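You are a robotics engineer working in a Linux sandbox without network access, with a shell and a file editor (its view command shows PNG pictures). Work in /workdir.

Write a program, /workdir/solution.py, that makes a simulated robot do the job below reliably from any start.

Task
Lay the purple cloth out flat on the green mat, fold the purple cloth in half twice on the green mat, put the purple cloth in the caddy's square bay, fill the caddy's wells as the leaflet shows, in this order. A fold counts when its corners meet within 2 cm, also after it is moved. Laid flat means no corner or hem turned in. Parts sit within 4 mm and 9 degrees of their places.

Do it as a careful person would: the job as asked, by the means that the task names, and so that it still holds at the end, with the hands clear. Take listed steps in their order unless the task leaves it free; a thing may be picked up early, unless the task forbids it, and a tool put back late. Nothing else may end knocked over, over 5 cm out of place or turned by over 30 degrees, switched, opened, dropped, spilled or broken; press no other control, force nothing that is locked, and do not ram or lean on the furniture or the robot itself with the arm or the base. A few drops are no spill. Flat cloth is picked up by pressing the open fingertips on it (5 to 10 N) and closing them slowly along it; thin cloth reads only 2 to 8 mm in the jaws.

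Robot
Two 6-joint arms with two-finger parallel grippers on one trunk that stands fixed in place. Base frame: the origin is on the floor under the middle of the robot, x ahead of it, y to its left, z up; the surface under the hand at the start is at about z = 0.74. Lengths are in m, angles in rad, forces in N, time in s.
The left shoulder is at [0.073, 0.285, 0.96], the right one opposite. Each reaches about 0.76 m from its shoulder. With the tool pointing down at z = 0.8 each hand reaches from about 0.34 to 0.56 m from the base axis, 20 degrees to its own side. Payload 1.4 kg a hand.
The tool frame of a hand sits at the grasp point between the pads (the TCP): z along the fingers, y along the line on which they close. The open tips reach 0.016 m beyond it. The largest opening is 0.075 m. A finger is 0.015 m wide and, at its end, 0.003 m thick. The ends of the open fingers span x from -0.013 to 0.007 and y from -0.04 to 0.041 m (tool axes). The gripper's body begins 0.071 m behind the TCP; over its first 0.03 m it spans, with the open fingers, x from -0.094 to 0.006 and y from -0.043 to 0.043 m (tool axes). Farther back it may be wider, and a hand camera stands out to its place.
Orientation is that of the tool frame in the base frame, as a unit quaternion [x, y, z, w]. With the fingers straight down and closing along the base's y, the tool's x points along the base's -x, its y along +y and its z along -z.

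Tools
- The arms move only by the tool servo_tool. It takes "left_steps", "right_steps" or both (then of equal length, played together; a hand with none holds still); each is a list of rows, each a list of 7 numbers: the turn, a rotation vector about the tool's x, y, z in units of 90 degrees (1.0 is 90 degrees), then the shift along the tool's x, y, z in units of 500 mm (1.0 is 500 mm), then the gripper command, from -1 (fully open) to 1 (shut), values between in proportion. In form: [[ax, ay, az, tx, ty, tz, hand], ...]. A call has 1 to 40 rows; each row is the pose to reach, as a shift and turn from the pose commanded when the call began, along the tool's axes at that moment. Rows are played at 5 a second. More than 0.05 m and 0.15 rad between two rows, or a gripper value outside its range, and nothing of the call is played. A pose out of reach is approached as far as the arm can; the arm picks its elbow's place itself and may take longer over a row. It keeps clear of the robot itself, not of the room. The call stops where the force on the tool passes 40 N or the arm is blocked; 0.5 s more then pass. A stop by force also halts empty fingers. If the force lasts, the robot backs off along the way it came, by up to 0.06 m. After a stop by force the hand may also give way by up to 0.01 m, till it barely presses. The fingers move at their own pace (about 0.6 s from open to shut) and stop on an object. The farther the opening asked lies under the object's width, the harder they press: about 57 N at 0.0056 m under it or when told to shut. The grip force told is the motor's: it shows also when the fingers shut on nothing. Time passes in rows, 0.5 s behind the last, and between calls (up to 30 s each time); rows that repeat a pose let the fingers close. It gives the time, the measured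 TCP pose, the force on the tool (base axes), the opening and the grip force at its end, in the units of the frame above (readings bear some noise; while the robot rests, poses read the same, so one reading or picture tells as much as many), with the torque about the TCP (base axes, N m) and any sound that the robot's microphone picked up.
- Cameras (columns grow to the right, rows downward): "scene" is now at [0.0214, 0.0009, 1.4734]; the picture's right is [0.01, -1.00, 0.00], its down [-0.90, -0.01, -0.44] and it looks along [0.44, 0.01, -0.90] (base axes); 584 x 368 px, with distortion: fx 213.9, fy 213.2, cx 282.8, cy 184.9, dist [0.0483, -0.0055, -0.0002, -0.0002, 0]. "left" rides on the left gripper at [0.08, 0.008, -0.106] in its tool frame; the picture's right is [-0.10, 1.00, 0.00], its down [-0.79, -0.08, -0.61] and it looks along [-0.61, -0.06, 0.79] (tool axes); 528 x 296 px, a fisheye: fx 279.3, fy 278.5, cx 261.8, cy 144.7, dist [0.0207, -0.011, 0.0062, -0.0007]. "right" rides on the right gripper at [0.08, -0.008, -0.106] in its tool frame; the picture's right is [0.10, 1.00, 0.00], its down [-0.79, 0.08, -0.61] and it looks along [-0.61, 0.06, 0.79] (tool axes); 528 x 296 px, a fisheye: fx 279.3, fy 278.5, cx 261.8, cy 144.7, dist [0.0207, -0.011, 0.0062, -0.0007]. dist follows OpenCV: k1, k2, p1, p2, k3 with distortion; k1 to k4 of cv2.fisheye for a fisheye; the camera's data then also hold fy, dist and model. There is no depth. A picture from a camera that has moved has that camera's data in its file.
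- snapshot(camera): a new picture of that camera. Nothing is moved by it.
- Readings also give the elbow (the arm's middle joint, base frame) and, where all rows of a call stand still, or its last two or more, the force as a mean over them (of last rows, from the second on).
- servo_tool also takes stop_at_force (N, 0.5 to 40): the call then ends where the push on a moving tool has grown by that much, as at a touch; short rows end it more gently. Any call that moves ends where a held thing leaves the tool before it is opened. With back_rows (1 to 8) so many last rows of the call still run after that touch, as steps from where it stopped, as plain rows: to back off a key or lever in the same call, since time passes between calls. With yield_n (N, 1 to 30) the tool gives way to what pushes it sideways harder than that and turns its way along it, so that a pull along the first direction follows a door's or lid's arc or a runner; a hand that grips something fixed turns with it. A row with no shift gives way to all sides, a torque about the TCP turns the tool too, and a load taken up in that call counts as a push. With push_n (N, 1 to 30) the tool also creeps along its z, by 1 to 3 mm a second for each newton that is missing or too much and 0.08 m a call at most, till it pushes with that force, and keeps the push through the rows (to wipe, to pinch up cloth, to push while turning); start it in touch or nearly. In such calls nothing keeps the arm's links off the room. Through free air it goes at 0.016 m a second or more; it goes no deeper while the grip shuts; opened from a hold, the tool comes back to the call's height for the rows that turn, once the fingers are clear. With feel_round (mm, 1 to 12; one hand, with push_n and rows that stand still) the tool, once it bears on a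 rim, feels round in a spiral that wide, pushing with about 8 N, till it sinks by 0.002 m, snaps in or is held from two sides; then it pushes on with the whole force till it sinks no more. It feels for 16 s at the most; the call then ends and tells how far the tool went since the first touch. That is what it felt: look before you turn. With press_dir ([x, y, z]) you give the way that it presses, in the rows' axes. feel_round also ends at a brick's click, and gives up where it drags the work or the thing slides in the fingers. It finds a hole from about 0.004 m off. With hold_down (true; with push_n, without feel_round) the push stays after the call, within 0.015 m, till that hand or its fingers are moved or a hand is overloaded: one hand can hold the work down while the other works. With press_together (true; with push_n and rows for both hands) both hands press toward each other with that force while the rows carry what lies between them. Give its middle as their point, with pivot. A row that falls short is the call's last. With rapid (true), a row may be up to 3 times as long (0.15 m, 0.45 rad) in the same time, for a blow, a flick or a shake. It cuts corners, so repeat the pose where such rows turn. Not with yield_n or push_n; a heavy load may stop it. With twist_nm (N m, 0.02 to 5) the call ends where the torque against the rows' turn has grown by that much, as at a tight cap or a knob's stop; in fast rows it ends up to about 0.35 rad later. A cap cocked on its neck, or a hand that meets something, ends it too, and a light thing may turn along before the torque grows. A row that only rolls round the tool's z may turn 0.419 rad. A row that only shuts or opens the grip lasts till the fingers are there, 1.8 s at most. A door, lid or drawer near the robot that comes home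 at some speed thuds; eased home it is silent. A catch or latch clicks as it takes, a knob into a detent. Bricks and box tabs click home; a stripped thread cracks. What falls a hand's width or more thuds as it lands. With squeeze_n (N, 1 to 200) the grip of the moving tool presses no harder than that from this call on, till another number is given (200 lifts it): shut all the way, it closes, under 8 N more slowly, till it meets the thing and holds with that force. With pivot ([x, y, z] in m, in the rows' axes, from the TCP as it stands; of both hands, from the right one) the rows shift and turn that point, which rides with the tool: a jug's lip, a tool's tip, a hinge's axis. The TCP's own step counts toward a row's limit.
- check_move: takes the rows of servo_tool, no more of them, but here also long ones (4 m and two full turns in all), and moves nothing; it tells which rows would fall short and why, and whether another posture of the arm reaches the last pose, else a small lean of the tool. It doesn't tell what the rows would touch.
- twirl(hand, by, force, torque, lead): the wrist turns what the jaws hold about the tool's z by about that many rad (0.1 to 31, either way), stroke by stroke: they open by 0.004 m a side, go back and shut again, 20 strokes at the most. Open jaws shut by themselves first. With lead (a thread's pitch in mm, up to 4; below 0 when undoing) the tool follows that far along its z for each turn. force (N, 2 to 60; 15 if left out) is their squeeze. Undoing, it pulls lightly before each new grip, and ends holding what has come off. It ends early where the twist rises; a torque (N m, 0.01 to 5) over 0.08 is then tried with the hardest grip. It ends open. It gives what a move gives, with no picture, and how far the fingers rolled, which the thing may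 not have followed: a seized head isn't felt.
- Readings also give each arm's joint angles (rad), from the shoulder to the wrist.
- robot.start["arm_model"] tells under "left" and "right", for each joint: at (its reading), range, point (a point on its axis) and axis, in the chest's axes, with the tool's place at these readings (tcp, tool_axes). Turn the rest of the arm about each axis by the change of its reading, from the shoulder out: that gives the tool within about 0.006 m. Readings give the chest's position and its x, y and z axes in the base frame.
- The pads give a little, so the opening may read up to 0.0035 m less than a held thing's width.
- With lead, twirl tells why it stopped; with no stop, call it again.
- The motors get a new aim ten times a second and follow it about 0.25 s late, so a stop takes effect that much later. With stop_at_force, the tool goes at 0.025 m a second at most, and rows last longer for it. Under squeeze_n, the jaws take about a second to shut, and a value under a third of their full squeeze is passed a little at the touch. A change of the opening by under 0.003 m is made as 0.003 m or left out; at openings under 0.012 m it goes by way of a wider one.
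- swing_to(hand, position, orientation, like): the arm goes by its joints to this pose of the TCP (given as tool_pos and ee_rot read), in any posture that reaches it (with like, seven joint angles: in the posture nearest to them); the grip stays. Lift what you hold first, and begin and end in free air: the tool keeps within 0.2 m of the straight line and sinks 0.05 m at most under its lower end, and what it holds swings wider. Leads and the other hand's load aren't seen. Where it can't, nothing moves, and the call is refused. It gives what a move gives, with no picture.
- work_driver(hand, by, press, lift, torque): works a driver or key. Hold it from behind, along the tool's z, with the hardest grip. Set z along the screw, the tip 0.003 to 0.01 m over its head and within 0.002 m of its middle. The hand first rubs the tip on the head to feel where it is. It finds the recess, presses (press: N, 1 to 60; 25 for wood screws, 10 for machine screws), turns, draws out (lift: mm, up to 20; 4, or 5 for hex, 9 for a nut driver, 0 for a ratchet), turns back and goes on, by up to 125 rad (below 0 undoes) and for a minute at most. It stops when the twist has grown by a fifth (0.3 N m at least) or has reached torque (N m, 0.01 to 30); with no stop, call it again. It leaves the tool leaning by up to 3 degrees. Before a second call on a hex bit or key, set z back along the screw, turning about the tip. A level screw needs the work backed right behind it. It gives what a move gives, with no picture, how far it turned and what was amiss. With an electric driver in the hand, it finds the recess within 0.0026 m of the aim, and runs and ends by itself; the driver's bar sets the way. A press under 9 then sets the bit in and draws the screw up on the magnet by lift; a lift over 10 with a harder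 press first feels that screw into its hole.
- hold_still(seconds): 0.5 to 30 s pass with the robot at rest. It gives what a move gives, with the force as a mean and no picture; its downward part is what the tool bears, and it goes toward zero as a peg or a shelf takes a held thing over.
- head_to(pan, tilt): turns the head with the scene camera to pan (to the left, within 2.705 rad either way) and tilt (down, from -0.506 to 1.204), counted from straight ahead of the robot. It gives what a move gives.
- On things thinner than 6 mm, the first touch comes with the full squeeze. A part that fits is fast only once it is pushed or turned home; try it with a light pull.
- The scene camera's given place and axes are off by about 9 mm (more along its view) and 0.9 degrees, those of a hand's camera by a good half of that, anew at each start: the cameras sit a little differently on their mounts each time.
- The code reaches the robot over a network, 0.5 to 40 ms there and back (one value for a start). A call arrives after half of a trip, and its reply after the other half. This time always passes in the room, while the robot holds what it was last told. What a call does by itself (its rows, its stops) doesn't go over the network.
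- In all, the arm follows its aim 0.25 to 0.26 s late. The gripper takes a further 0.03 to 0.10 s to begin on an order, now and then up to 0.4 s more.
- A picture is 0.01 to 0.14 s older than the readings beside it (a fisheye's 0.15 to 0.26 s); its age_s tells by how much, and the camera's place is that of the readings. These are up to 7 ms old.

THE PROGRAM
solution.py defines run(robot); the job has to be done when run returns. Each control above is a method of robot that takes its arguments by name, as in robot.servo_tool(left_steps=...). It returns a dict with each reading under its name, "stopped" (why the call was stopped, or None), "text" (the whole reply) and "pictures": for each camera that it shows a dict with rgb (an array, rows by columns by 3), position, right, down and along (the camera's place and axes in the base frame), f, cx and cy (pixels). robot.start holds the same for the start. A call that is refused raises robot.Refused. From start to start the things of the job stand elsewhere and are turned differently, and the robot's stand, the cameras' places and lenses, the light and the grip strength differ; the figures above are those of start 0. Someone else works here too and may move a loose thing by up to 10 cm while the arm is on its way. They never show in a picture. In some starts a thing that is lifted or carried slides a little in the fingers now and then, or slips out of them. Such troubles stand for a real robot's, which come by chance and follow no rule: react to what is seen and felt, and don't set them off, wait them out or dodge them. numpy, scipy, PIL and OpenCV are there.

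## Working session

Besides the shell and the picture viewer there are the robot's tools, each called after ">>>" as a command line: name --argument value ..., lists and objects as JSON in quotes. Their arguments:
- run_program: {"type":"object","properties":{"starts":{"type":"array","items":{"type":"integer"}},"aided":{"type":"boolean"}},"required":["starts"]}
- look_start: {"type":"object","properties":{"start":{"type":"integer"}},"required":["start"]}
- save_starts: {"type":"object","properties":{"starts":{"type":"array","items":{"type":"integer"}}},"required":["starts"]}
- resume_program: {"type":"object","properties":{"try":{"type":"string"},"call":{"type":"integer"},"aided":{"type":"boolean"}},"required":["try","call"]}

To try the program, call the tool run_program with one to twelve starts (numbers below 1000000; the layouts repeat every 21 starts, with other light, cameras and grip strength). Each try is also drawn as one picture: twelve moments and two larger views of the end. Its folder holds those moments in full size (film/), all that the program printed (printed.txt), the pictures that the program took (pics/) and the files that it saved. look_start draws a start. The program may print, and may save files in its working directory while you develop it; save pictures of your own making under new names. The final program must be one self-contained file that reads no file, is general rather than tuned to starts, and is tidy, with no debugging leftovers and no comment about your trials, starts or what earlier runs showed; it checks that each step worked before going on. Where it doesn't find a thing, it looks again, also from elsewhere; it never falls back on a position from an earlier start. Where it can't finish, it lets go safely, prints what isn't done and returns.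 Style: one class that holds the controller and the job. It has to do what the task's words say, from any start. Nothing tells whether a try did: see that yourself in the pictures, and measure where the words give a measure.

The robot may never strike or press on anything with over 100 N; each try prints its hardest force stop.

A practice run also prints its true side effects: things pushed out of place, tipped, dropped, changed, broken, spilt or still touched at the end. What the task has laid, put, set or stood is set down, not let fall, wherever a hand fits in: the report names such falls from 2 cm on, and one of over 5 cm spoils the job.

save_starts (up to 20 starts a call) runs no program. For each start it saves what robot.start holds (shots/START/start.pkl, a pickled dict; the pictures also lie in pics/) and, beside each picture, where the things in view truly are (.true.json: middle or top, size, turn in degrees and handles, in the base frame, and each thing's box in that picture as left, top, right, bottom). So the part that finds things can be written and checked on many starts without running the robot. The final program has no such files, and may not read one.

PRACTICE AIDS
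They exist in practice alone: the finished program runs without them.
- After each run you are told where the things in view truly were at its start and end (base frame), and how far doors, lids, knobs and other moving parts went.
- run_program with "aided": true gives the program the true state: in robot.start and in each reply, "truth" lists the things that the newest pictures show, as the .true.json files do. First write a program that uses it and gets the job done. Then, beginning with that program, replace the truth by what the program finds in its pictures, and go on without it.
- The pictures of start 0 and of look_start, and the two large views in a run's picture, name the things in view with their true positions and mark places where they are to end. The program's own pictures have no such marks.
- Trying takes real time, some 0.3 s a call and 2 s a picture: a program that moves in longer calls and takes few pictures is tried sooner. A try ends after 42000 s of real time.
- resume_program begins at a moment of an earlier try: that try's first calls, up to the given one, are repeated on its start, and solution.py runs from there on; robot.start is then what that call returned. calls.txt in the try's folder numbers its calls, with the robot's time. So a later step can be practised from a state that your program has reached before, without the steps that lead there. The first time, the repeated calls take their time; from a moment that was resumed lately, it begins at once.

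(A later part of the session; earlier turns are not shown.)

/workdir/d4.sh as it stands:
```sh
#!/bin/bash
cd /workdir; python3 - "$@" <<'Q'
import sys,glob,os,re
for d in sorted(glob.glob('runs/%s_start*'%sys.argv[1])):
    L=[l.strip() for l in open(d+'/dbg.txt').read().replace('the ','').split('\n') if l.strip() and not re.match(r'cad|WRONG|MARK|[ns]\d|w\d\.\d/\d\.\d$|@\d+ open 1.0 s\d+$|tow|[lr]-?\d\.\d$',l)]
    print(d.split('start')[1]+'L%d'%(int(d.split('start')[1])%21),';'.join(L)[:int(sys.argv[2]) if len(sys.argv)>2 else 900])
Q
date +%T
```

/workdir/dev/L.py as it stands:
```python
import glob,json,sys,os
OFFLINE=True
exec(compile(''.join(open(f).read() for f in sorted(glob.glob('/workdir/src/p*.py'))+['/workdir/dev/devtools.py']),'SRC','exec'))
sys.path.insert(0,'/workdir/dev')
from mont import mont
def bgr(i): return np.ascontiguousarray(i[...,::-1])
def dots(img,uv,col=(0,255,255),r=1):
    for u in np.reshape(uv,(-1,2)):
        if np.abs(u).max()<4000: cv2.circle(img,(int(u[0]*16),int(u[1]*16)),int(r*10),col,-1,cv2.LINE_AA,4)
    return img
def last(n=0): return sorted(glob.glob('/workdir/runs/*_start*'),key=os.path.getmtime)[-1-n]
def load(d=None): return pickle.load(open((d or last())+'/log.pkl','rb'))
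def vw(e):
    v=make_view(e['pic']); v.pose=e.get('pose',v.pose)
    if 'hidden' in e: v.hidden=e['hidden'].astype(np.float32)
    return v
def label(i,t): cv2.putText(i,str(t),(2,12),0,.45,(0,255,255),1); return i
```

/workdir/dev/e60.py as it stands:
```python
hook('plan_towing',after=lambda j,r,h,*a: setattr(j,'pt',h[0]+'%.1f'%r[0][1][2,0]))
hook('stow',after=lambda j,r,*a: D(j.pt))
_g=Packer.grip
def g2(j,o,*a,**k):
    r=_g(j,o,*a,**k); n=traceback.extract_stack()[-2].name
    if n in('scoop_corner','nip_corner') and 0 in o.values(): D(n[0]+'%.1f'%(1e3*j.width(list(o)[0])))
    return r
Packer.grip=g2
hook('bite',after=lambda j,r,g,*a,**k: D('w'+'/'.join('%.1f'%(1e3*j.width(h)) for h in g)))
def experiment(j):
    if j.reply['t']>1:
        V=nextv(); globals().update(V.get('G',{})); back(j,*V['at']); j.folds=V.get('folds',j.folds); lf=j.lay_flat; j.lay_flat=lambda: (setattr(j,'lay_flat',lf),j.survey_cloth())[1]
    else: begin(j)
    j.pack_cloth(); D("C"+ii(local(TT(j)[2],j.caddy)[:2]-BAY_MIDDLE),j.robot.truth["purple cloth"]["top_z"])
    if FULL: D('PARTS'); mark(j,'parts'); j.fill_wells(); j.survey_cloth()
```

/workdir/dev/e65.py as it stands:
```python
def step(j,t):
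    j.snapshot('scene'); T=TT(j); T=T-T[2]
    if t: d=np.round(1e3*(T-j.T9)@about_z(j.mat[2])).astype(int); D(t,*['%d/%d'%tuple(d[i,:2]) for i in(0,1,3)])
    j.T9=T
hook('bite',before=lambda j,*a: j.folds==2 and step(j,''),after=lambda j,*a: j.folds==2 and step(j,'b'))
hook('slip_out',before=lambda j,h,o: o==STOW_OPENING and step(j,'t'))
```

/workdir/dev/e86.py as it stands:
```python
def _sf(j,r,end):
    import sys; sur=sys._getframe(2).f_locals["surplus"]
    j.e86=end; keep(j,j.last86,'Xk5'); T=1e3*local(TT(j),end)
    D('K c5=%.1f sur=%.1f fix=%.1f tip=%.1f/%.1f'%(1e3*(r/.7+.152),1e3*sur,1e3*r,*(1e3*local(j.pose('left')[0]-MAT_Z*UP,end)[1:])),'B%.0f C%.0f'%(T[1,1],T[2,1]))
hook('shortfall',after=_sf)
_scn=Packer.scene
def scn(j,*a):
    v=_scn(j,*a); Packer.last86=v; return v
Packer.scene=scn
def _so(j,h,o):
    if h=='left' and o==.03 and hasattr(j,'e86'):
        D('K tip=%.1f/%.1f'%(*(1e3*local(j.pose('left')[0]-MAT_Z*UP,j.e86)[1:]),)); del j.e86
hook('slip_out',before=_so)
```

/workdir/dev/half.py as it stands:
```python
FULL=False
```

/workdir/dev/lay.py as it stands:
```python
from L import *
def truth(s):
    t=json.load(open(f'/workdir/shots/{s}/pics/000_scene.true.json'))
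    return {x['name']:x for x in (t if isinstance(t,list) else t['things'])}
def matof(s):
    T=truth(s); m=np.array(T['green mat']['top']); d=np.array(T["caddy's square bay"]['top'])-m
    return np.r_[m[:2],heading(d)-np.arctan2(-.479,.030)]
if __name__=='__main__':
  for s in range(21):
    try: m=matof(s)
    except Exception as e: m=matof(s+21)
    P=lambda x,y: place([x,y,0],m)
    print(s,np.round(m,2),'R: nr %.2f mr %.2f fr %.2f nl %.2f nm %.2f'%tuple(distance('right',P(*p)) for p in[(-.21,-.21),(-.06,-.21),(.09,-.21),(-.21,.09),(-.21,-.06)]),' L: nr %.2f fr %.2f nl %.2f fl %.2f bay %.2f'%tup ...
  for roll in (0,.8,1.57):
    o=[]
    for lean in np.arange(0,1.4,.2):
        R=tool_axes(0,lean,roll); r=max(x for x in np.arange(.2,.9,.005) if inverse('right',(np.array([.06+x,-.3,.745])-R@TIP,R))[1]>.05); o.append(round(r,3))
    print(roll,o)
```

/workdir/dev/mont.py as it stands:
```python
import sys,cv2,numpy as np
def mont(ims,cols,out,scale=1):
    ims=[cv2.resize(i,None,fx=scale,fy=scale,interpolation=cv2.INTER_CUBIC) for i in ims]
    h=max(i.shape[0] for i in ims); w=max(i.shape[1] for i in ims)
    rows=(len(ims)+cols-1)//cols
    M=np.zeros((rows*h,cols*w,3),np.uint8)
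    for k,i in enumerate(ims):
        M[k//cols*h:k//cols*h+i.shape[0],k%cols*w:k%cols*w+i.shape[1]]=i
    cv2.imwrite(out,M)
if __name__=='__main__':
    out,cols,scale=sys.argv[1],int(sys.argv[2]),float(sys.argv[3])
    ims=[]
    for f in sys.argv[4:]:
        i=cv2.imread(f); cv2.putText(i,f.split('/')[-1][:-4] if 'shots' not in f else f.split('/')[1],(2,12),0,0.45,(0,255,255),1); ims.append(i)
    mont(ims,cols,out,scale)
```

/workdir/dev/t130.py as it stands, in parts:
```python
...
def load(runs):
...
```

>>> run_program --starts '[525,526,528,531,534,537,540,542,543,544,565,563]' --aided true

```text
start 525: the program ran to its end; ended at 288 s after 176 calls; force stops 0; side effects: none; picture: runs/220_start525/film.png
truly, at the start (base frame, m): purple cloth middle [0.394, -0.103, 0.749], its own corners [[0.497, -0.137, 0.762], [0.211, -0.103, 0.766], [0.267, -0.099, 0.748], [0.549, -0.03, 0.743]], 43% lying open; green mat top [0.376, 0.191, 0.741], turned -77.0 degrees; caddy's square bay top [0.517, -0.268, 0.745], turned -77.0 degrees; wax tin middle [0.316, -0.39, 0.76], turned 96.0 degrees; chrome paste tin middle [0.383, -0.455, 0.76], turned -109.0 degrees; alloy polish bottle middle [0.378, -0.337, 0.782], turned -143.0 degrees; touch-up paint bottle middle [0.245, -0.412, 0.77], turned -130.0 degrees; visor spray bottle middle [0.303, -0.475, 0.785], turned 6.0 degrees; saddle soap bottle middle [0.279, -0.329, 0.78], turned 141.0 degrees; spoke brush middle [0.241, -0.201, 0.777], turned -31.0 degrees; caddy middle [0.531, -0.327, 0.755], turned -77.0 degrees
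truly, at the end (base frame, m):

start 526: the program ran to its end; ended at 274 s after 172 calls; force stops 0; side effects: none; picture: runs/220_start526/film.png
truly, at the start (base frame, m): purple cloth middle [0.424, -0.207, 0.749], its own corners [[0.522, -0.254, 0.762], [0.242, -0.185, 0.766], [0.299, -0.187, 0.748], [0.587, -0.154, 0.743]], 43% lying open; green mat top [0.443, 0.087, 0.741], turned -84.0 degrees; caddy's square bay top [0.526, -0.386, 0.745], turned -84.0 degrees; wax tin middle [0.265, -0.42, 0.76], turned 27.0 degrees; chrome paste tin middle [0.364, -0.424, 0.76], turned 151.0 degrees; alloy polish bottle middle [0.278, -0.541, 0.782], turned 158.0 degrees; touch-up paint bottle middle [0.348, -0.5, 0.77], turned -160.0 degrees; visor spray bottle middle [0.312, -0.651, 0.785], turned 33.0 degrees; saddle soap bottle middle [0.374, -0.335, 0.78], turned 28.0 degrees; spoke brush middle [0.405, -0.608, 0.777], turned 71.0 degrees; caddy middle [0.532, -0.446, 0.755], turned -84.0 degrees
truly, at the end (base frame, m):

start 528: the program ran to its end; ended at 334 s after 207 calls; force stops 0; side effects: none; picture: runs/220_start528/film.png
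truly, at the start (base frame, m): purple cloth middle [0.547, 0.027, 0.749], its own corners [[0.631, -0.041, 0.762], [0.375, 0.091, 0.766], [0.43, 0.075, 0.748], [0.718, 0.041, 0.743]], 43% lying open; green mat top [0.633, 0.309, 0.741], turned -97.0 degrees; caddy's square bay top [0.605, -0.17, 0.745], turned -97.0 degrees; wax tin middle [0.457, -0.186, 0.76], turned -97.0 degrees; chrome paste tin middle [0.376, -0.358, 0.76], turned -109.0 degrees; alloy polish bottle middle [0.419, -0.284, 0.782], turned -168.0 degrees; touch-up paint bottle middle [0.451, -0.083, 0.77], turned -45.0 degrees; visor spray bottle middle [0.367, -0.117, 0.785], turned 2.0 degrees; saddle soap bottle middle [0.354, -0.186, 0.78], turned 33.0 degrees; spoke brush middle [0.329, -0.271, 0.777], turned 82.0 degrees; caddy middle [0.598, -0.231, 0.755], turned -97.0 degrees
truly, at the end (base frame, m):

start 531: the program ran to its end; ended at 282 s after 171 calls; force stops 0; side effects: none; picture: runs/220_start531/film.png
truly, at the start (base frame, m): purple cloth middle [0.402, -0.211, 0.749], its own corners [[0.491, -0.272, 0.762], [0.225, -0.161, 0.766], [0.281, -0.172, 0.748], [0.571, -0.183, 0.743]], 43% lying open; green mat top [0.465, 0.076, 0.741], turned -92.0 degrees; caddy's square bay top [0.475, -0.403, 0.745], turned -92.0 degrees; wax tin middle [0.285, -0.437, 0.76], turned 117.0 degrees; chrome paste tin middle [0.298, -0.593, 0.76], turned 167.0 degrees; alloy polish bottle middle [0.216, -0.639, 0.782], turned -40.0 degrees; touch-up paint bottle middle [0.237, -0.309, 0.77], turned 69.0 degrees; visor spray bottle middle [0.25, -0.529, 0.785], turned 114.0 degrees; saddle soap bottle middle [0.312, -0.524, 0.78], turned -96.0 degrees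; spoke brush middle [0.217, -0.38, 0.777], turned -76.0 degrees; caddy middle [0.473, -0.464, 0.755], turned -92.0 degrees; polishing kit leaflet middle [0.704, -0.385, 0.873], turned -90.0 degrees
truly, at the end (base frame, m):

start 534: the program ran to its end; ended at 405 s after 251 calls; force stops 0; side effects: none; picture: runs/220_start534/film.png
truly, at the start (base frame, m): purple cloth middle [0.444, 0.077, 0.749], its own corners [[0.552, 0.077, 0.762], [0.27, 0.02, 0.766], [0.322, 0.042, 0.748], [0.568, 0.195, 0.743]], 43% lying open; green mat top [0.335, 0.351, 0.741], turned -58.0 degrees; caddy's square bay top [0.612, -0.041, 0.745], turned -58.0 degrees; wax tin middle [0.456, -0.142, 0.76], turned 160.0 degrees; chrome paste tin middle [0.543, -0.28, 0.76], turned -63.0 degrees; alloy polish bottle middle [0.486, -0.214, 0.782], turned 154.0 degrees; touch-up paint bottle middle [0.546, -0.206, 0.77], turned -146.0 degrees; visor spray bottle middle [0.487, -0.337, 0.785], turned -43.0 degrees; saddle soap bottle middle [0.374, -0.101, 0.78], turned -163.0 degrees; spoke brush middle [0.415, -0.217, 0.777], turned 168.0 degrees
truly, at the end (base frame, m):

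start 537: the program ran to its end; ended at 275 s after 167 calls; force stops 0; side effects: none; picture: runs/220_start537/film.png
truly, at the start (base frame, m): purple cloth middle [0.425, -0.22, 0.749], its own corners [[0.515, -0.279, 0.762], [0.247, -0.174, 0.766], [0.303, -0.184, 0.748], [0.593, -0.188, 0.743]], 43% lying open; green mat top [0.481, 0.069, 0.741], turned -91.0 degrees; caddy's square bay top [0.502, -0.41, 0.745], turned -91.0 degrees; wax tin middle [0.354, -0.432, 0.76], turned -89.0 degrees; chrome paste tin middle [0.328, -0.62, 0.76], turned 100.0 degrees; alloy polish bottle middle [0.352, -0.337, 0.782], turned -26.0 degrees; touch-up paint bottle middle [0.353, -0.501, 0.77], turned -58.0 degrees; visor spray bottle middle [0.259, -0.597, 0.785], turned 107.0 degrees; saddle soap bottle middle [0.26, -0.447, 0.78], turned 88.0 degrees; spoke brush middle [0.245, -0.385, 0.777], turned -16.0 degrees; caddy middle [0.501, -0.471, 0.755], turned -91.0 degrees
truly, at the end (base frame, m):

start 540: the program ran to its end; ended at 303 s after 185 calls; force stops 0; side effects: none; picture: runs/220_start540/film.png
truly, at the start (base frame, m): purple cloth middle [0.52, 0.054, 0.749], its own corners [[0.604, -0.013, 0.762], [0.348, 0.118, 0.766], [0.402, 0.103, 0.748], [0.69, 0.069, 0.743]], 43% lying open; green mat top [0.606, 0.336, 0.741], turned -97.0 degrees; caddy's square bay top [0.577, -0.143, 0.745], turned -97.0 degrees; wax tin middle [0.334, -0.17, 0.76], turned -175.0 degrees; chrome paste tin middle [0.393, -0.343, 0.76], turned -31.0 degrees; alloy polish bottle middle [0.401, -0.262, 0.782], turned 119.0 degrees; touch-up paint bottle middle [0.326, -0.303, 0.77], turned -99.0 degrees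; visor spray bottle middle [0.313, -0.243, 0.785], turned 140.0 degrees; saddle soap bottle middle [0.358, -0.074, 0.78], turned 42.0 degrees; spoke brush middle [0.417, -0.145, 0.777], turned -44.0 degrees
truly, at the end (base frame, m):

start 542: the program ran to its end; ended at 298 s after 175 calls; force stops 0; side effects: none; picture: runs/220_start542/film.png
truly, at the start (base frame, m): purple cloth middle [0.489, 0.094, 0.749], its own corners [[0.573, 0.027, 0.762], [0.317, 0.157, 0.766], [0.371, 0.142, 0.748], [0.659, 0.109, 0.743]], 43% lying open; green mat top [0.574, 0.376, 0.741], turned -97.0 degrees; caddy's square bay top [0.547, -0.103, 0.745], turned -97.0 degrees; wax tin middle [0.394, -0.046, 0.76], turned 115.0 degrees; chrome paste tin middle [0.305, -0.215, 0.76], turned 105.0 degrees; alloy polish bottle middle [0.362, -0.145, 0.782], turned 16.0 degrees; touch-up paint bottle middle [0.297, -0.124, 0.77], turned 53.0 degrees; visor spray bottle middle [0.376, -0.301, 0.785], turned -156.0 degrees; saddle soap bottle middle [0.306, -0.041, 0.78], turned -69.0 degrees; spoke brush middle [0.387, -0.24, 0.777], turned -69.0 degrees; caddy middle [0.54, -0.163, 0.755], turned -97.0 degrees
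truly, at the end (base frame, m):

start 543: the program ran to its end; ended at 282 s after 172 calls; force stops 0; side effects: none; picture: runs/220_start543/film.png
truly, at the start (base frame, m): purple cloth middle [0.41, -0.176, 0.749], its own corners [[0.506, -0.225, 0.762], [0.229, -0.147, 0.766], [0.286, -0.151, 0.748], [0.575, -0.128, 0.743]], 43% lying open; green mat top [0.439, 0.117, 0.741], turned -85.0 degrees; caddy's square bay top [0.506, -0.357, 0.745], turned -85.0 degrees; wax tin middle [0.338, -0.324, 0.76], turned -78.0 degrees; chrome paste tin middle [0.366, -0.425, 0.76], turned -81.0 degrees; alloy polish bottle middle [0.303, -0.437, 0.782], turned -162.0 degrees; touch-up paint bottle middle [0.307, -0.499, 0.77], turned 20.0 degrees; visor spray bottle middle [0.368, -0.494, 0.785], turned -38.0 degrees; saddle soap bottle middle [0.232, -0.352, 0.78], turned 24.0 degrees; spoke brush middle [0.323, -0.565, 0.777], turned 166.0 degrees; caddy middle [0.511, -0.418, 0.755], turned -85.0 degrees
truly, at the end (base frame, m):

start 544: the program ran to its end; ended at 310 s after 191 calls; force stops 0; side effects: none; picture: runs/220_start544/film.png
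truly, at the start (base frame, m): purple cloth middle [0.477, 0.059, 0.749], its own corners [[0.584, 0.065, 0.762], [0.306, -0.009, 0.766], [0.357, 0.016, 0.748], [0.594, 0.184, 0.743]], 43% lying open; green mat top [0.352, 0.326, 0.741], turned -55.0 degrees; caddy's square bay top [0.651, -0.049, 0.745], turned -55.0 degrees; wax tin middle [0.549, -0.165, 0.76], turned -64.0 degrees; chrome paste tin middle [0.569, -0.356, 0.76], turned 127.0 degrees; alloy polish bottle middle [0.506, -0.255, 0.782], turned -2.0 degrees; touch-up paint bottle middle [0.423, -0.13, 0.77], turned 67.0 degrees; visor spray bottle middle [0.578, -0.227, 0.785], turned 84.0 degrees; saddle soap bottle middle [0.474, -0.201, 0.78], turned 53.0 degrees; spoke brush middle [0.474, -0.079, 0.777], turned 132.0 degrees
truly, at the end (base frame, m):

start 565: the program ran to its end; ended at 330 s after 197 calls; force stops 0; side effects: none; picture: runs/220_start565/film.png
truly, at the start (base frame, m): purple cloth middle [0.477, 0.059, 0.749], its own corners [[0.584, 0.065, 0.762], [0.306, -0.009, 0.766], [0.357, 0.016, 0.748], [0.594, 0.184, 0.743]], 43% lying open; green mat top [0.352, 0.326, 0.741], turned -55.0 degrees; caddy's square bay top [0.651, -0.049, 0.745], turned -55.0 degrees; wax tin middle [0.549, -0.165, 0.76], turned -64.0 degrees; chrome paste tin middle [0.569, -0.356, 0.76], turned 127.0 degrees; alloy polish bottle middle [0.506, -0.255, 0.782], turned -2.0 degrees; touch-up paint bottle middle [0.423, -0.13, 0.77], turned 67.0 degrees; visor spray bottle middle [0.578, -0.227, 0.785], turned 84.0 degrees; saddle soap bottle middle [0.474, -0.201, 0.78], turned 53.0 degrees; spoke brush middle [0.474, -0.079, 0.777], turned 132.0 degrees
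truly, at the end (base frame, m):

start 563: the program ran to its end; ended at 293 s after 180 calls; force stops 0; side effects: none; picture: runs/220_start563/film.png
truly, at the start (base frame, m): purple cloth middle [0.489, 0.094, 0.749], its own corners [[0.573, 0.027, 0.762], [0.317, 0.157, 0.766], [0.371, 0.142, 0.748], [0.659, 0.109, 0.743]], 43% lying open; green mat top [0.574, 0.376, 0.741], turned -97.0 degrees; caddy's square bay top [0.547, -0.103, 0.745], turned -97.0 degrees; wax tin middle [0.394, -0.046, 0.76], turned 115.0 degrees; chrome paste tin middle [0.305, -0.215, 0.76], turned 105.0 degrees; alloy polish bottle middle [0.362, -0.145, 0.782], turned 16.0 degrees; touch-up paint bottle middle [0.297, -0.124, 0.77], turned 53.0 degrees; visor spray bottle middle [0.376, -0.301, 0.785], turned -156.0 degrees; saddle soap bottle middle [0.306, -0.041, 0.78], turned -69.0 degrees; spoke brush middle [0.387, -0.24, 0.777], turned -69.0 degrees; caddy middle [0.54, -0.163, 0.755], turned -97.0 degrees
truly, at the end (base frame, m):
```

```bash
cd /workdir && python3 dev/t130.py 220 v; grep -h "^!\|again\|Trace" runs/220_*/dbg.txt runs/220_*/printed.txt
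```

```text
526 1 0 | 8.6 155.2 2.9 | 1 10 -2 5 | 7 4 -1 4 6 -3 10 | -5 -4 -1 -2 -6 -10 12
531 6 0 | 8.8 153.1 0.2 | 0 10 -6 3 | -1 -2 -4 4 -2 -12 16 | -4 4 -3 0 -6 -11 15
537 12 0 | 6.3 155.0 4.2 | -2 13 -7 6 | -2 10 -7 6 -8 -4 15 | -5 13 -5 5 -6 0 14
543 18 0 | 6.5 153.5 6.5 | -2 13 -6 11 | 0 8 -6 9 0 4 11 | -2 13 -4 11 2 6 13
525 0 95 | 6.2 166.1 13.2 | 7 20 -6 14 | 8 -4 -5 8 -2 -6 18 | 9 -4 3 5 -1 -27 32
563 17 140 | 7.3 154.0 1.0 | -7 8 -1 6 | 0 4 -2 5 8 -1 12 | -4 0 -1 6 4 0 8
528 3 145 | 8.4 150.9 4.9 | -12 10 -13 5 | -10 6 -12 6 0 7 13 | -10 13 -7 12 -1 14 16
540 15 145 | 6.7 153.9 0.6 | 8 8 -5 1 | 14 11 -3 4 6 -3 18 | 0 0 -1 -3 -4 -14 15
542 17 145 | 7.2 157.0 5.3 | 10 12 -3 6 | 8 12 -5 6 7 7 14 | 3 10 -3 3 2 -1 11
534 9 160 | 6.3 150.9 1.7 | 3 11 -6 7 | 2 6 -5 8 0 2 9 | -2 8 -3 5 -2 0 8
544 19 165 | 6.5 151.8 6.2 | 0 14 -1 9 | 0 3 0 9 0 3 9 | 0 8 1 7 4 3 8
565 19 165 | 6.1 156.9 10.1 | 6 20 6 13 | 1 11 5 16 4 16 17 | -12 4 1 9 -8 7 14
notow 4 f1 [-0.8 11.5 -5.2  6.2] [1.3 1.5 1.9 2.9]
 mat [ 1.   5.  -4.5  5.8 -1.  -3.8 13. ] [3.5 4.6 2.3 2.  5.  5.7 2.5]
 bay [-4.   6.5 -3.2  3.5 -4.  -3.8 13.5] [1.2 7.1 1.5 5.  3.5 7.1 1.1]
 inc [-5.   1.5  1.2 -2.2 -3.   0.   0.5] [4.1 5.6 0.8 3.  5.7 4.2 1.5]
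tow 8 f1 [ 1.9 12.9 -3.6  7.6] [7.3 4.5 5.1 4. ]
 mat [ 2.9  6.1 -3.4  7.8  2.9  3.1 13.8] [6.7 5.  4.6 3.5 3.6 6.5 3.5]
 bay [-2.   4.9 -1.2  5.5 -0.8 -2.2 14. ] [ 6.3  5.5  2.9  4.1  3.8 11.9  7.5]
 inc [-4.9 -1.2  2.1 -2.2 -3.6 -5.4  0.2] [5.4 5.7 3.2 4.  5.  8.1 5.6]
!14  l:meet the robot's 
```

```bash
cd /workdir && ./d4.sh 220 | sed 's/ tip=[^ ]* / /; s/K tip=[^;]*;//' | cut -c1-260; cat dev/t75.py; cd dev; python3 - <<'Q'
from lay import *
builtins.print([e.get('tag') for e in load('/workdir/runs/220_start525')])
Q
```

```text
525L0 @75 open 0.98 s283;@104 A7/20 B-6/14;w6.2;K c5=166.1 sur=13.2 fix=9.9 B-0 C-8;@146 A8/-4 B-5/8 D-2/-6 M18;w6.5;@171 A9/-4 B3/5 D-1/-27 M32;C(-92 43) 0.801
526L1 @109 A1/10 B-2/5;w8.6;K c5=155.2 sur=2.9 fix=2.2 B-1 C-5;@142 A7/4 B-1/4 D6/-3 M10;w8.3;@167 A-5/-4 B-1/-2 D-6/-10 M12;C(-67 70) 0.782
528L3 @77 open 0.99 s292;w2.4/17.1;a corner of cloth was missed or bunched up;@101 open 0.98 s291;@134 A-12/10 B-13/5;w8.4;K c5=150.9 sur=4.9 fix=-0.7 B1 C-6;@176 A-10/6 B-12/6 D0/7 M13;w8.3;@202 A-10/13 B-7/12 D-1/14 M16;C(-81 54) 0.781
531L6 @108 A0/10 B-6/3;w8.8;K c5=153.1 sur=0.2 fix=0.8 B1 C-2;@141 A-1/-2 B-4/4 D-2/-12 M16;w9.6;@166 A-4/4 B-3/0 D-6/-11 M15;C(-50 81) 0.781
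534L9 !14  l:meet robot's;@76 open 0.98 s284 NOTFLAT;w3.7;@91 open 0.92 s261 NOTFLAT;w5.2;@108 open 0.87 s242 NOTFLAT;@133 open 0.98 s273;w4.4;@149 open 0.96 s272 NOTFLAT;@181 A3/11 B-6/7;w6.3;K c5=150.9 sur=1.7 fix=-0.8 B3 C-3;@222 A2/6 B-5/8 D0/2 M9;w8.1;@24
537L12 @105 A-2/13 B-7/6;w6.3;K c5=155.0 sur=4.2 fix=2.1 B1 C-6;@138 A-2/10 B-7/6 D-8/-4 M15;w8.5;@162 A-5/13 B-5/5 D-6/0 M14;C(-54 70) 0.778
540L15 @109 A8/8 B-5/1;w6.7;K c5=153.9 sur=0.6 fix=1.3 B-0 C-2;@151 A14/11 B-3/4 D6/-3 M18;w9.0;@180 A0/0 B-1/-3 D-4/-14 M15;C(-87 60) 0.782
542L17 @76 open 0.98 s290;@108 A10/12 B-3/6;w7.2;K c5=157.0 sur=5.3 fix=3.5 B-2 C-8;@146 A8/12 B-5/6 D7/7 M14;w8.7;@170 A3/10 B-3/3 D2/-1 M11;C(-75 69) 0.779
543L18 @109 A-2/13 B-6/11;w6.5;K c5=153.5 sur=6.5 fix=1.1 B-0 C-9;@143 A0/8 B-6/9 D0/4 M11;w8.1;@167 A-2/13 B-4/11 D2/6 M13;C(-72 59) 0.78
544L19 w5.4;@89 open 0.96 s281 NOTFLAT;@120 A0/14 B-1/9;w6.5;K c5=151.8 sur=6.2 fix=-0.1 B0 C-7;@161 A0/3 B0/9 D0/3 M9;w8.8;@186 A0/8 B1/7 D4/3 M8;C(-69 80) 0.78
563L17 @77 open 0.99 s293;@110 A-7/8 B-1/6;w7.3;K c5=154.0 sur=1.0 fix=1.4 B1 C-4;@150 A0/4 B-2/5 D8/-1 M12;w8.6;@175 A-4/0 B-1/6 D4/0 M8;C(-88 48) 0.781
565L19 w3.1;@96 open 0.96 s279 NOTFLAT;@129 A6/20 B6/13;w6.1;K c5=156.9 sur=10.1 fix=3.4 B2 C-13;@170 A1/11 B5/16 D4/16 M17;w7.8;@192 A-12/4 B1/9 D-8/7 M14;C(-66 69) 0.779
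14:17:54
import sys,glob,pickle,cv2,numpy as np
from mont import *
ims=[]
for pat in sys.argv[1].split(','):
  for d in sorted(glob.glob('/workdir/runs/'+pat)):
    for e in pickle.load(open(d+'/log.pkl','rb')):
        if any(e.get('tag','').startswith(t) for t in sys.argv[2].split(',')):
            i=np.clip(e['pic']['rgb'][...,::-1]*1.3,0,255).astype(np.uint8).copy()
            if len(sys.argv)>5: x0,y0,x1,y1=map(int,sys.argv[5].split(',')); i=i[y0:y1,x0:x1].copy()
            cv2.putText(i,d.split('start')[1]+' '+e['tag'][:8]+' %d'%e['n'],(2,10),0,.35,(0,255,255)); ims.append(i)
mont(ims,int(sys.argv[3]),'/workdir/view/a.png',float(sys.argv[4]))
[None, None, None, None, None, None, None, None, None, None, None, None, None, None, 'XS', 'measure_caddy r40', 'Xc0', 'inspect_corner l45', 'nip_corner l49', 'inspect_corner r56', 'scoop_corner r60', 'Xc0', 'take_near_hem l79', 'take_near_hem r81', 'fold_first l95', 'fold_first r97', 'Xc1', 'bite_strip l108', 'bite_strip l113', 'bite_strip l116', 'left_behind l129', None, 'tow_strip l133', 'tow_strip l136', 'Xk5', 'Xc2', 'stow r149', 'stow r153', 'Xc2']
```

```bash
cd /workdir/dev && python3 t75.py 220_start525 bite_strip,left_behind,tow_strip,stow 3 0.9
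```

```text
(no output)
```

View /workdir/view/a.png

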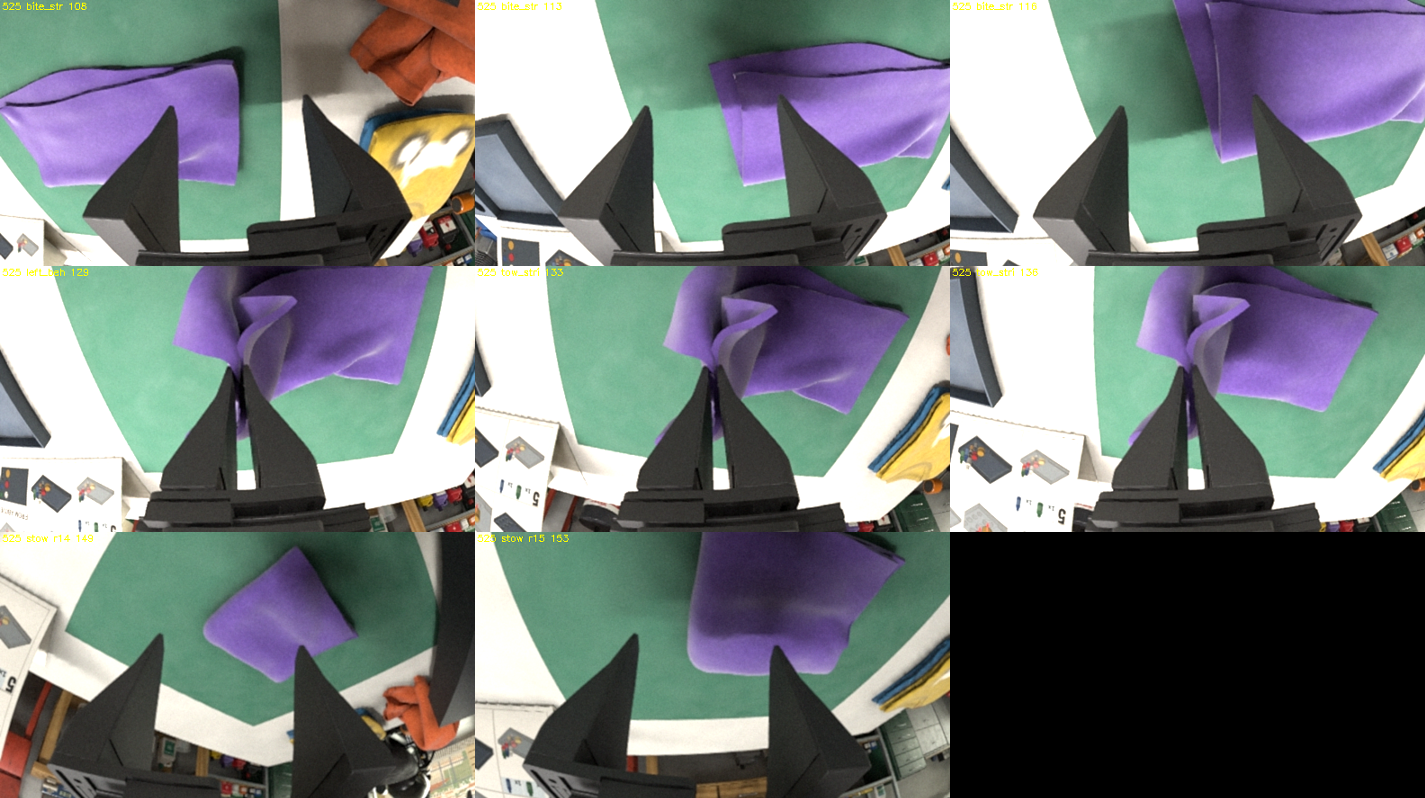

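```bash
cd /workdir/dev && cat > t131.py <<'Q'
from t130 import *
X=load(sys.argv[1].split(','))
def comp(P):
    A,B,D=P[:,0:2],P[:,2:4],P[:,4:6]; return np.c_[B,A-D,(A+D-B)/2]
def back(c):
    B,d,m=c[:,0:2],c[:,2:4],c[:,4:6]; P=np.stack([m+B/2+d/2,B,m+B/2-d/2,0*B],1); return np.linalg.norm(P[:,:,None]-P[:,None],axis=-1).max((1,2))
names='Bx By ADx ADy mx my iBx iBy iADx iADy imx imy'.split(); rng=np.random.default_rng(0)
for n,s in (('long',X[:,3]<100),('tow',X[:,3]>100)):
    Y=X[s]; c=comp(Y[:,11:17]); Z=np.c_[c,comp(Y[:,18:24])-c]
    print(n,len(Y)); print(' '.join('%s %.1f±%.1f'%t for t in zip(names,Z.mean(0),Z.std(0))))
    S=rng.multivariate_normal(np.zeros(12),np.cov(Z.T),40000)
    def p(k):
        W=Z.mean(0)+S*k; a,b=back(W[:,:6]),back(W[:,:6]+W[:,6:]); return 100*np.array([(a>20).mean(),(b>20).mean()])
    print('base',p(np.ones(12)),*['%s %s'%(names[i],p(1-.5*np.eye(12)[i])) for i in (2,3,4,5,8,9,10,11)])
Q
python3 t131.py 217,218,220; python3 - <<'Q'
import glob,re,numpy as np
np.set_printoptions(precision=1,suppress=True,linewidth=200)
X=[]
for r in (213,214,215,216,217,218,220):
  for d in sorted(glob.glob('/workdir/runs/%d_*/dbg.txt'%r)):
    t=open(d).read(); s=int(d.split('start')[1].split('/')[0])
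    f=re.findall(r'^w(\S+)/(\S+)\n(?:!.*\n)*@\d+ A(\S+)/(\S+) B(\S+)/(\S+)$',t,re.M)
    if f: X.append([s%21,*map(float,f[-1])])
X=np.array(X)
for L in range(21):
    Y=X[X[:,0]==L]; print(L,'  '.join('%.1f:%d/%d'%(y[2],y[3],y[4]) for y in Y))
Q
```

```text
long 16
Bx -3.1±2.9 By 6.2±3.7 ADx 2.9±3.2 ADy 7.9±4.7 mx 4.3±4.8 my 0.9±4.8 iBx 0.8±2.6 iBy -0.7±2.8 iADx -3.6±3.3 iADy 3.5±5.0 imx -4.0±4.0 imy 0.7±4.3
base [ 7.5 21.9] ADx [ 6.7 21.2] ADy [ 6.  19.4] mx [ 4.3 21. ] my [ 3.6 15.5] iADx [ 7.5 21.3] iADy [ 7.5 20. ] imx [ 7.5 21.7] imy [ 7.5 16. ]
tow 20
Bx -2.3±4.0 By 8.2±3.0 ADx -0.6±6.2 ADy 2.9±4.7 mx 4.9±3.3 my 0.8±3.2 iBx 0.7±2.3 iBy -1.5±3.3 iADx -1.9±2.9 iADy 0.9±3.2 imx -6.7±4.0 imy -2.5±4.3
base [2.9 2.1] ADx [1.1 1.7] ADy [2.1 1.2] mx [1.5 2.3] my [2.1 1.7] iADx [2.9 2.3] iADy [2.9 1.8] imx [2.9 1.6] imy [2.9 1. ]
0 2.7:-1/9  2.4:1/14  2.9:1/11  7.4:7/20
1 3.2:-1/13  2.9:1/10  6.5:-1/10  2.4:-2/14  2.6:1/10
2 2.7:3/17  3.9:-5/15  4.6:0/15  2.4:2/12
3 3.1:2/16  2.6:9/11  2.2:3/10  3.4:5/11  3.2:-12/10
4 2.9:2/13  3.2:0/15  3.4:-1/15  2.6:0/14
5 4.3:13/10  4.0:10/17  3.5:6/15  3.5:-12/17
6 2.2:-1/6  2.4:-4/10  2.7:-1/10  2.7:3/12  2.6:0/10
7 2.5:5/16  6.3:-4/14  2.5:6/10
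8 2.8:0/13  2.8:6/13  2.3:6/18  4.4:-1/11
9 3.1:6/15  3.0:4/17  3.1:-9/11  4.1:3/11
10 3.1:3/11  2.9:5/10  2.9:7/12
11 3.7:-3/11  2.5:-1/14  3.2:-3/15  2.9:-4/13
12 2.2:0/7  6.6:1/14  3.6:0/12  3.0:-2/13
13 3.2:-2/15  2.2:1/13  2.6:-1/12
14 2.1:0/13  3.0:-12/17  2.9:-4/18
15 3.8:6/11  3.2:-1/11  2.6:12/15  2.9:8/8
16 2.2:1/13  3.8:0/8  2.7:-3/14
17 2.8:-11/11  3.6:0/7  2.5:-1/15  3.0:10/12  3.0:-7/8
18 2.2:0/8  2.1:-1/8  2.8:1/10  2.7:0/6  3.0:-2/13
19 3.4:-8/24  4.1:3/23  2.3:6/16  2.7:0/14  6.5:6/20
20 2.4:0/10  3.0:-6/14  6.7:0/14
```

```bash
cd /workdir && ./mk.sh && cp solution.py safe_220.py && ./mk.sh dev/cl.py dev/pa.py dev/ca.py dev/half.py dev/e60.py dev/e86.py dev/e65.py
```

```text
NO ATTR last86 2225
NO ATTR pt 2209
```

>>> run_program --starts '[546,567,547,552,557,578,558,559,562,564,566,587]' --aided true

```text
start 546: the program ran to its end; ended at 284 s after 178 calls; force stops 0; side effects: none; picture: runs/221_start546/film.png
truly, at the start (base frame, m): purple cloth middle [0.394, -0.103, 0.749], its own corners [[0.497, -0.137, 0.762], [0.211, -0.103, 0.766], [0.267, -0.099, 0.748], [0.549, -0.03, 0.743]], 43% lying open; green mat top [0.376, 0.191, 0.741], turned -77.0 degrees; caddy's square bay top [0.517, -0.268, 0.745], turned -77.0 degrees; wax tin middle [0.315, -0.39, 0.76], turned 96.0 degrees; chrome paste tin middle [0.383, -0.455, 0.76], turned -109.0 degrees; alloy polish bottle middle [0.378, -0.337, 0.782], turned -143.0 degrees; touch-up paint bottle middle [0.245, -0.412, 0.77], turned -130.0 degrees; visor spray bottle middle [0.303, -0.475, 0.785], turned 6.0 degrees; saddle soap bottle middle [0.279, -0.33, 0.78], turned 141.0 degrees; spoke brush middle [0.24, -0.201, 0.777], turned -31.0 degrees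; caddy middle [0.531, -0.327, 0.755], turned -77.0 degrees
truly, at the end (base frame, m):

start 567: the program ran to its end; ended at 281 s after 183 calls; force stops 0; side effects: none; picture: runs/221_start567/film.png
truly, at the start (base frame, m): purple cloth middle [0.394, -0.103, 0.749], its own corners [[0.497, -0.137, 0.762], [0.211, -0.103, 0.766], [0.267, -0.099, 0.748], [0.549, -0.03, 0.743]], 43% lying open; green mat top [0.376, 0.191, 0.741], turned -77.0 degrees; caddy's square bay top [0.517, -0.268, 0.745], turned -77.0 degrees; wax tin middle [0.316, -0.39, 0.76], turned 96.0 degrees; chrome paste tin middle [0.383, -0.455, 0.76], turned -109.0 degrees; alloy polish bottle middle [0.378, -0.337, 0.782], turned -143.0 degrees; touch-up paint bottle middle [0.245, -0.412, 0.77], turned -130.0 degrees; visor spray bottle middle [0.303, -0.475, 0.785], turned 6.0 degrees; saddle soap bottle middle [0.279, -0.329, 0.78], turned 141.0 degrees; spoke brush middle [0.241, -0.201, 0.777], turned -31.0 degrees
truly, at the end (base frame, m):

start 547: the program ran to its end; ended at 282 s after 175 calls; force stops 0; side effects: none; picture: runs/221_start547/film.png
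truly, at the start (base frame, m): purple cloth middle [0.424, -0.208, 0.749], its own corners [[0.522, -0.254, 0.762], [0.242, -0.185, 0.766], [0.299, -0.187, 0.748], [0.587, -0.154, 0.743]], 43% lying open; green mat top [0.443, 0.086, 0.741], turned -84.0 degrees; caddy's square bay top [0.526, -0.386, 0.745], turned -84.0 degrees; wax tin middle [0.265, -0.42, 0.76], turned 27.0 degrees; chrome paste tin middle [0.364, -0.424, 0.76], turned 151.0 degrees; alloy polish bottle middle [0.278, -0.541, 0.782], turned 158.0 degrees; touch-up paint bottle middle [0.348, -0.5, 0.77], turned -160.0 degrees; visor spray bottle middle [0.312, -0.651, 0.785], turned 32.0 degrees; saddle soap bottle middle [0.374, -0.335, 0.78], turned 28.0 degrees; spoke brush middle [0.405, -0.608, 0.777], turned 71.0 degrees; caddy middle [0.532, -0.446, 0.755], turned -84.0 degrees
truly, at the end (base frame, m):

start 552: the program ran to its end; ended at 295 s after 173 calls; force stops 0; side effects: none; picture: runs/221_start552/film.png
truly, at the start (base frame, m): purple cloth middle [0.402, -0.211, 0.749], its own corners [[0.491, -0.272, 0.762], [0.225, -0.161, 0.766], [0.281, -0.172, 0.748], [0.571, -0.183, 0.743]], 43% lying open; green mat top [0.465, 0.076, 0.741], turned -92.0 degrees; caddy's square bay top [0.475, -0.403, 0.745], turned -92.0 degrees; wax tin middle [0.285, -0.437, 0.76], turned 117.0 degrees; chrome paste tin middle [0.298, -0.593, 0.76], turned 167.0 degrees; alloy polish bottle middle [0.216, -0.639, 0.782], turned -40.0 degrees; touch-up paint bottle middle [0.237, -0.309, 0.77], turned 69.0 degrees; visor spray bottle middle [0.25, -0.529, 0.785], turned 114.0 degrees; saddle soap bottle middle [0.312, -0.524, 0.78], turned -96.0 degrees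; spoke brush middle [0.217, -0.38, 0.777], turned -76.0 degrees; caddy middle [0.473, -0.464, 0.755], turned -92.0 degrees
truly, at the end (base frame, m):

start 557: the program ran to its end; ended at 291 s after 181 calls; force stops 0; side effects: none; picture: runs/221_start557/film.png
truly, at the start (base frame, m): purple cloth middle [0.531, -0.209, 0.749], its own corners [[0.628, -0.255, 0.762], [0.349, -0.187, 0.766], [0.405, -0.189, 0.748], [0.693, -0.155, 0.743]], 43% lying open; green mat top [0.549, 0.085, 0.741], turned -83.0 degrees; caddy's square bay top [0.633, -0.387, 0.745], turned -83.0 degrees; wax tin middle [0.412, -0.489, 0.76], turned 68.0 degrees; chrome paste tin middle [0.462, -0.358, 0.76], turned -9.0 degrees; alloy polish bottle middle [0.499, -0.573, 0.782], turned 27.0 degrees; touch-up paint bottle middle [0.444, -0.639, 0.77], turned 32.0 degrees; visor spray bottle middle [0.435, -0.583, 0.785], turned -165.0 degrees; saddle soap bottle middle [0.396, -0.343, 0.78], turned -105.0 degrees; spoke brush middle [0.495, -0.501, 0.777], turned 171.0 degrees
truly, at the end (base frame, m):

start 578: the program ran to its end; ended at 282 s after 180 calls; force stops 0; side effects: none; picture: runs/221_start578/film.png
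truly, at the start (base frame, m): purple cloth middle [0.531, -0.209, 0.749], its own corners [[0.628, -0.255, 0.762], [0.349, -0.187, 0.766], [0.405, -0.189, 0.748], [0.693, -0.155, 0.743]], 43% lying open; green mat top [0.549, 0.085, 0.741], turned -83.0 degrees; caddy's square bay top [0.633, -0.387, 0.745], turned -83.0 degrees; wax tin middle [0.412, -0.489, 0.76], turned 68.0 degrees; chrome paste tin middle [0.462, -0.358, 0.76], turned -9.0 degrees; alloy polish bottle middle [0.499, -0.573, 0.782], turned 27.0 degrees; touch-up paint bottle middle [0.444, -0.639, 0.77], turned 32.0 degrees; visor spray bottle middle [0.435, -0.583, 0.785], turned -165.0 degrees; saddle soap bottle middle [0.396, -0.343, 0.78], turned -105.0 degrees; spoke brush middle [0.495, -0.501, 0.777], turned 171.0 degrees
truly, at the end (base frame, m):

start 558: the program ran to its end; ended at 276 s after 176 calls; force stops 0; side effects: none; picture: runs/221_start558/film.png
truly, at the start (base frame, m): purple cloth middle [0.425, -0.22, 0.749], its own corners [[0.515, -0.279, 0.762], [0.247, -0.174, 0.766], [0.303, -0.184, 0.748], [0.593, -0.188, 0.743]], 43% lying open; green mat top [0.481, 0.069, 0.741], turned -91.0 degrees; caddy's square bay top [0.502, -0.41, 0.745], turned -91.0 degrees; wax tin middle [0.354, -0.432, 0.76], turned -89.0 degrees; chrome paste tin middle [0.328, -0.62, 0.76], turned 100.0 degrees; alloy polish bottle middle [0.352, -0.337, 0.782], turned -26.0 degrees; touch-up paint bottle middle [0.353, -0.501, 0.77], turned -58.0 degrees; visor spray bottle middle [0.259, -0.597, 0.785], turned 107.0 degrees; saddle soap bottle middle [0.26, -0.447, 0.78], turned 88.0 degrees; spoke brush middle [0.245, -0.385, 0.777], turned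 -16.0 degrees; caddy middle [0.501, -0.471, 0.755], turned -91.0 degrees
truly, at the end (base frame, m):

start 559: the program ran to its end; ended at 283 s after 171 calls; force stops 1, the hardest at 40 N; side effects: none; picture: runs/221_start559/film.png
truly, at the start (base frame, m): purple cloth middle [0.466, -0.227, 0.749], its own corners [[0.565, -0.271, 0.762], [0.284, -0.21, 0.766], [0.341, -0.21, 0.748], [0.628, -0.17, 0.744]], 42% lying open; green mat top [0.499, 0.062, 0.741], turned -82.0 degrees; caddy's square bay top [0.593, -0.408, 0.745], turned -82.0 degrees; wax tin middle [0.367, -0.499, 0.76], turned 136.0 degrees; chrome paste tin middle [0.439, -0.627, 0.76], turned 69.0 degrees; alloy polish bottle middle [0.345, -0.366, 0.782], turned -81.0 degrees; touch-up paint bottle middle [0.451, -0.516, 0.77], turned -21.0 degrees; visor spray bottle middle [0.41, -0.563, 0.785], turned -87.0 degrees; saddle soap bottle middle [0.43, -0.404, 0.78], turned 171.0 degrees; spoke brush middle [0.334, -0.569, 0.777], turned 102.0 degrees
truly, at the end (base frame, m):

start 562: the program ran to its end; ended at 278 s after 182 calls; force stops 0; side effects: none; picture: runs/221_start562/film.png
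truly, at the start (base frame, m): purple cloth middle [0.491, -0.181, 0.749], its own corners [[0.589, -0.226, 0.762], [0.309, -0.16, 0.766], [0.366, -0.162, 0.748], [0.654, -0.126, 0.743]], 43% lying open; green mat top [0.507, 0.113, 0.741], turned -83.0 degrees; caddy's square bay top [0.595, -0.358, 0.745], turned -83.0 degrees; wax tin middle [0.443, -0.524, 0.76], turned 32.0 degrees; chrome paste tin middle [0.367, -0.46, 0.76], turned -83.0 degrees; alloy polish bottle middle [0.317, -0.226, 0.782], turned -176.0 degrees; touch-up paint bottle middle [0.448, -0.423, 0.77], turned -144.0 degrees; visor spray bottle middle [0.449, -0.604, 0.785], turned -143.0 degrees; saddle soap bottle middle [0.365, -0.396, 0.78], turned 143.0 degrees; spoke brush middle [0.441, -0.335, 0.777], turned 30.0 degrees
truly, at the end (base frame, m):

start 564: the program ran to its end; ended at 291 s after 185 calls; force stops 0; side effects: none; picture: runs/221_start564/film.png
truly, at the start (base frame, m): purple cloth middle [0.411, -0.176, 0.749], its own corners [[0.506, -0.225, 0.762], [0.229, -0.147, 0.766], [0.286, -0.151, 0.748], [0.575, -0.127, 0.743]], 43% lying open; green mat top [0.439, 0.118, 0.741], turned -85.0 degrees; caddy's square bay top [0.506, -0.357, 0.745], turned -85.0 degrees; wax tin middle [0.338, -0.324, 0.76], turned -78.0 degrees; chrome paste tin middle [0.366, -0.425, 0.76], turned -81.0 degrees; alloy polish bottle middle [0.304, -0.437, 0.782], turned -162.0 degrees; touch-up paint bottle middle [0.307, -0.499, 0.77], turned 21.0 degrees; visor spray bottle middle [0.368, -0.494, 0.785], turned -38.0 degrees; saddle soap bottle middle [0.232, -0.352, 0.78], turned 24.0 degrees; spoke brush middle [0.323, -0.564, 0.777], turned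 166.0 degrees; caddy middle [0.511, -0.418, 0.755], turned -85.0 degrees
truly, at the end (base frame, m):

start 566: the program ran to its end; ended at 294 s after 179 calls; force stops 0; side effects: none; picture: runs/221_start566/film.png
truly, at the start (base frame, m): purple cloth middle [0.516, -0.191, 0.749], its own corners [[0.617, -0.229, 0.762], [0.333, -0.183, 0.766], [0.389, -0.181, 0.748], [0.674, -0.124, 0.743]], 43% lying open; green mat top [0.511, 0.104, 0.741], turned -79.0 degrees; caddy's square bay top [0.631, -0.36, 0.745], turned -79.0 degrees; wax tin middle [0.493, -0.434, 0.76], turned -71.0 degrees; chrome paste tin middle [0.487, -0.528, 0.76], turned -114.0 degrees; alloy polish bottle middle [0.471, -0.35, 0.782], turned 72.0 degrees; touch-up paint bottle middle [0.429, -0.458, 0.77], turned 133.0 degrees; visor spray bottle middle [0.402, -0.535, 0.785], turned 51.0 degrees; saddle soap bottle middle [0.359, -0.311, 0.78], turned 93.0 degrees; spoke brush middle [0.479, -0.603, 0.777], turned 114.0 degrees
truly, at the end (base frame, m):

start 587: the program ran to its end; ended at 288 s after 175 calls; force stops 0; side effects: none; picture: runs/221_start587/film.png
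truly, at the start (base frame, m): purple cloth middle [0.516, -0.191, 0.749], its own corners [[0.617, -0.229, 0.762], [0.333, -0.183, 0.766], [0.389, -0.181, 0.748], [0.674, -0.124, 0.743]], 43% lying open; green mat top [0.511, 0.104, 0.741], turned -79.0 degrees; caddy's square bay top [0.631, -0.36, 0.745], turned -79.0 degrees; wax tin middle [0.493, -0.434, 0.76], turned -71.0 degrees; chrome paste tin middle [0.487, -0.528, 0.76], turned -114.0 degrees; alloy polish bottle middle [0.471, -0.35, 0.782], turned 72.0 degrees; touch-up paint bottle middle [0.429, -0.458, 0.77], turned 133.0 degrees; visor spray bottle middle [0.402, -0.535, 0.785], turned 51.0 degrees; saddle soap bottle middle [0.359, -0.311, 0.78], turned 93.0 degrees; spoke brush middle [0.479, -0.603, 0.777], turned 114.0 degrees
truly, at the end (base frame, m):
```

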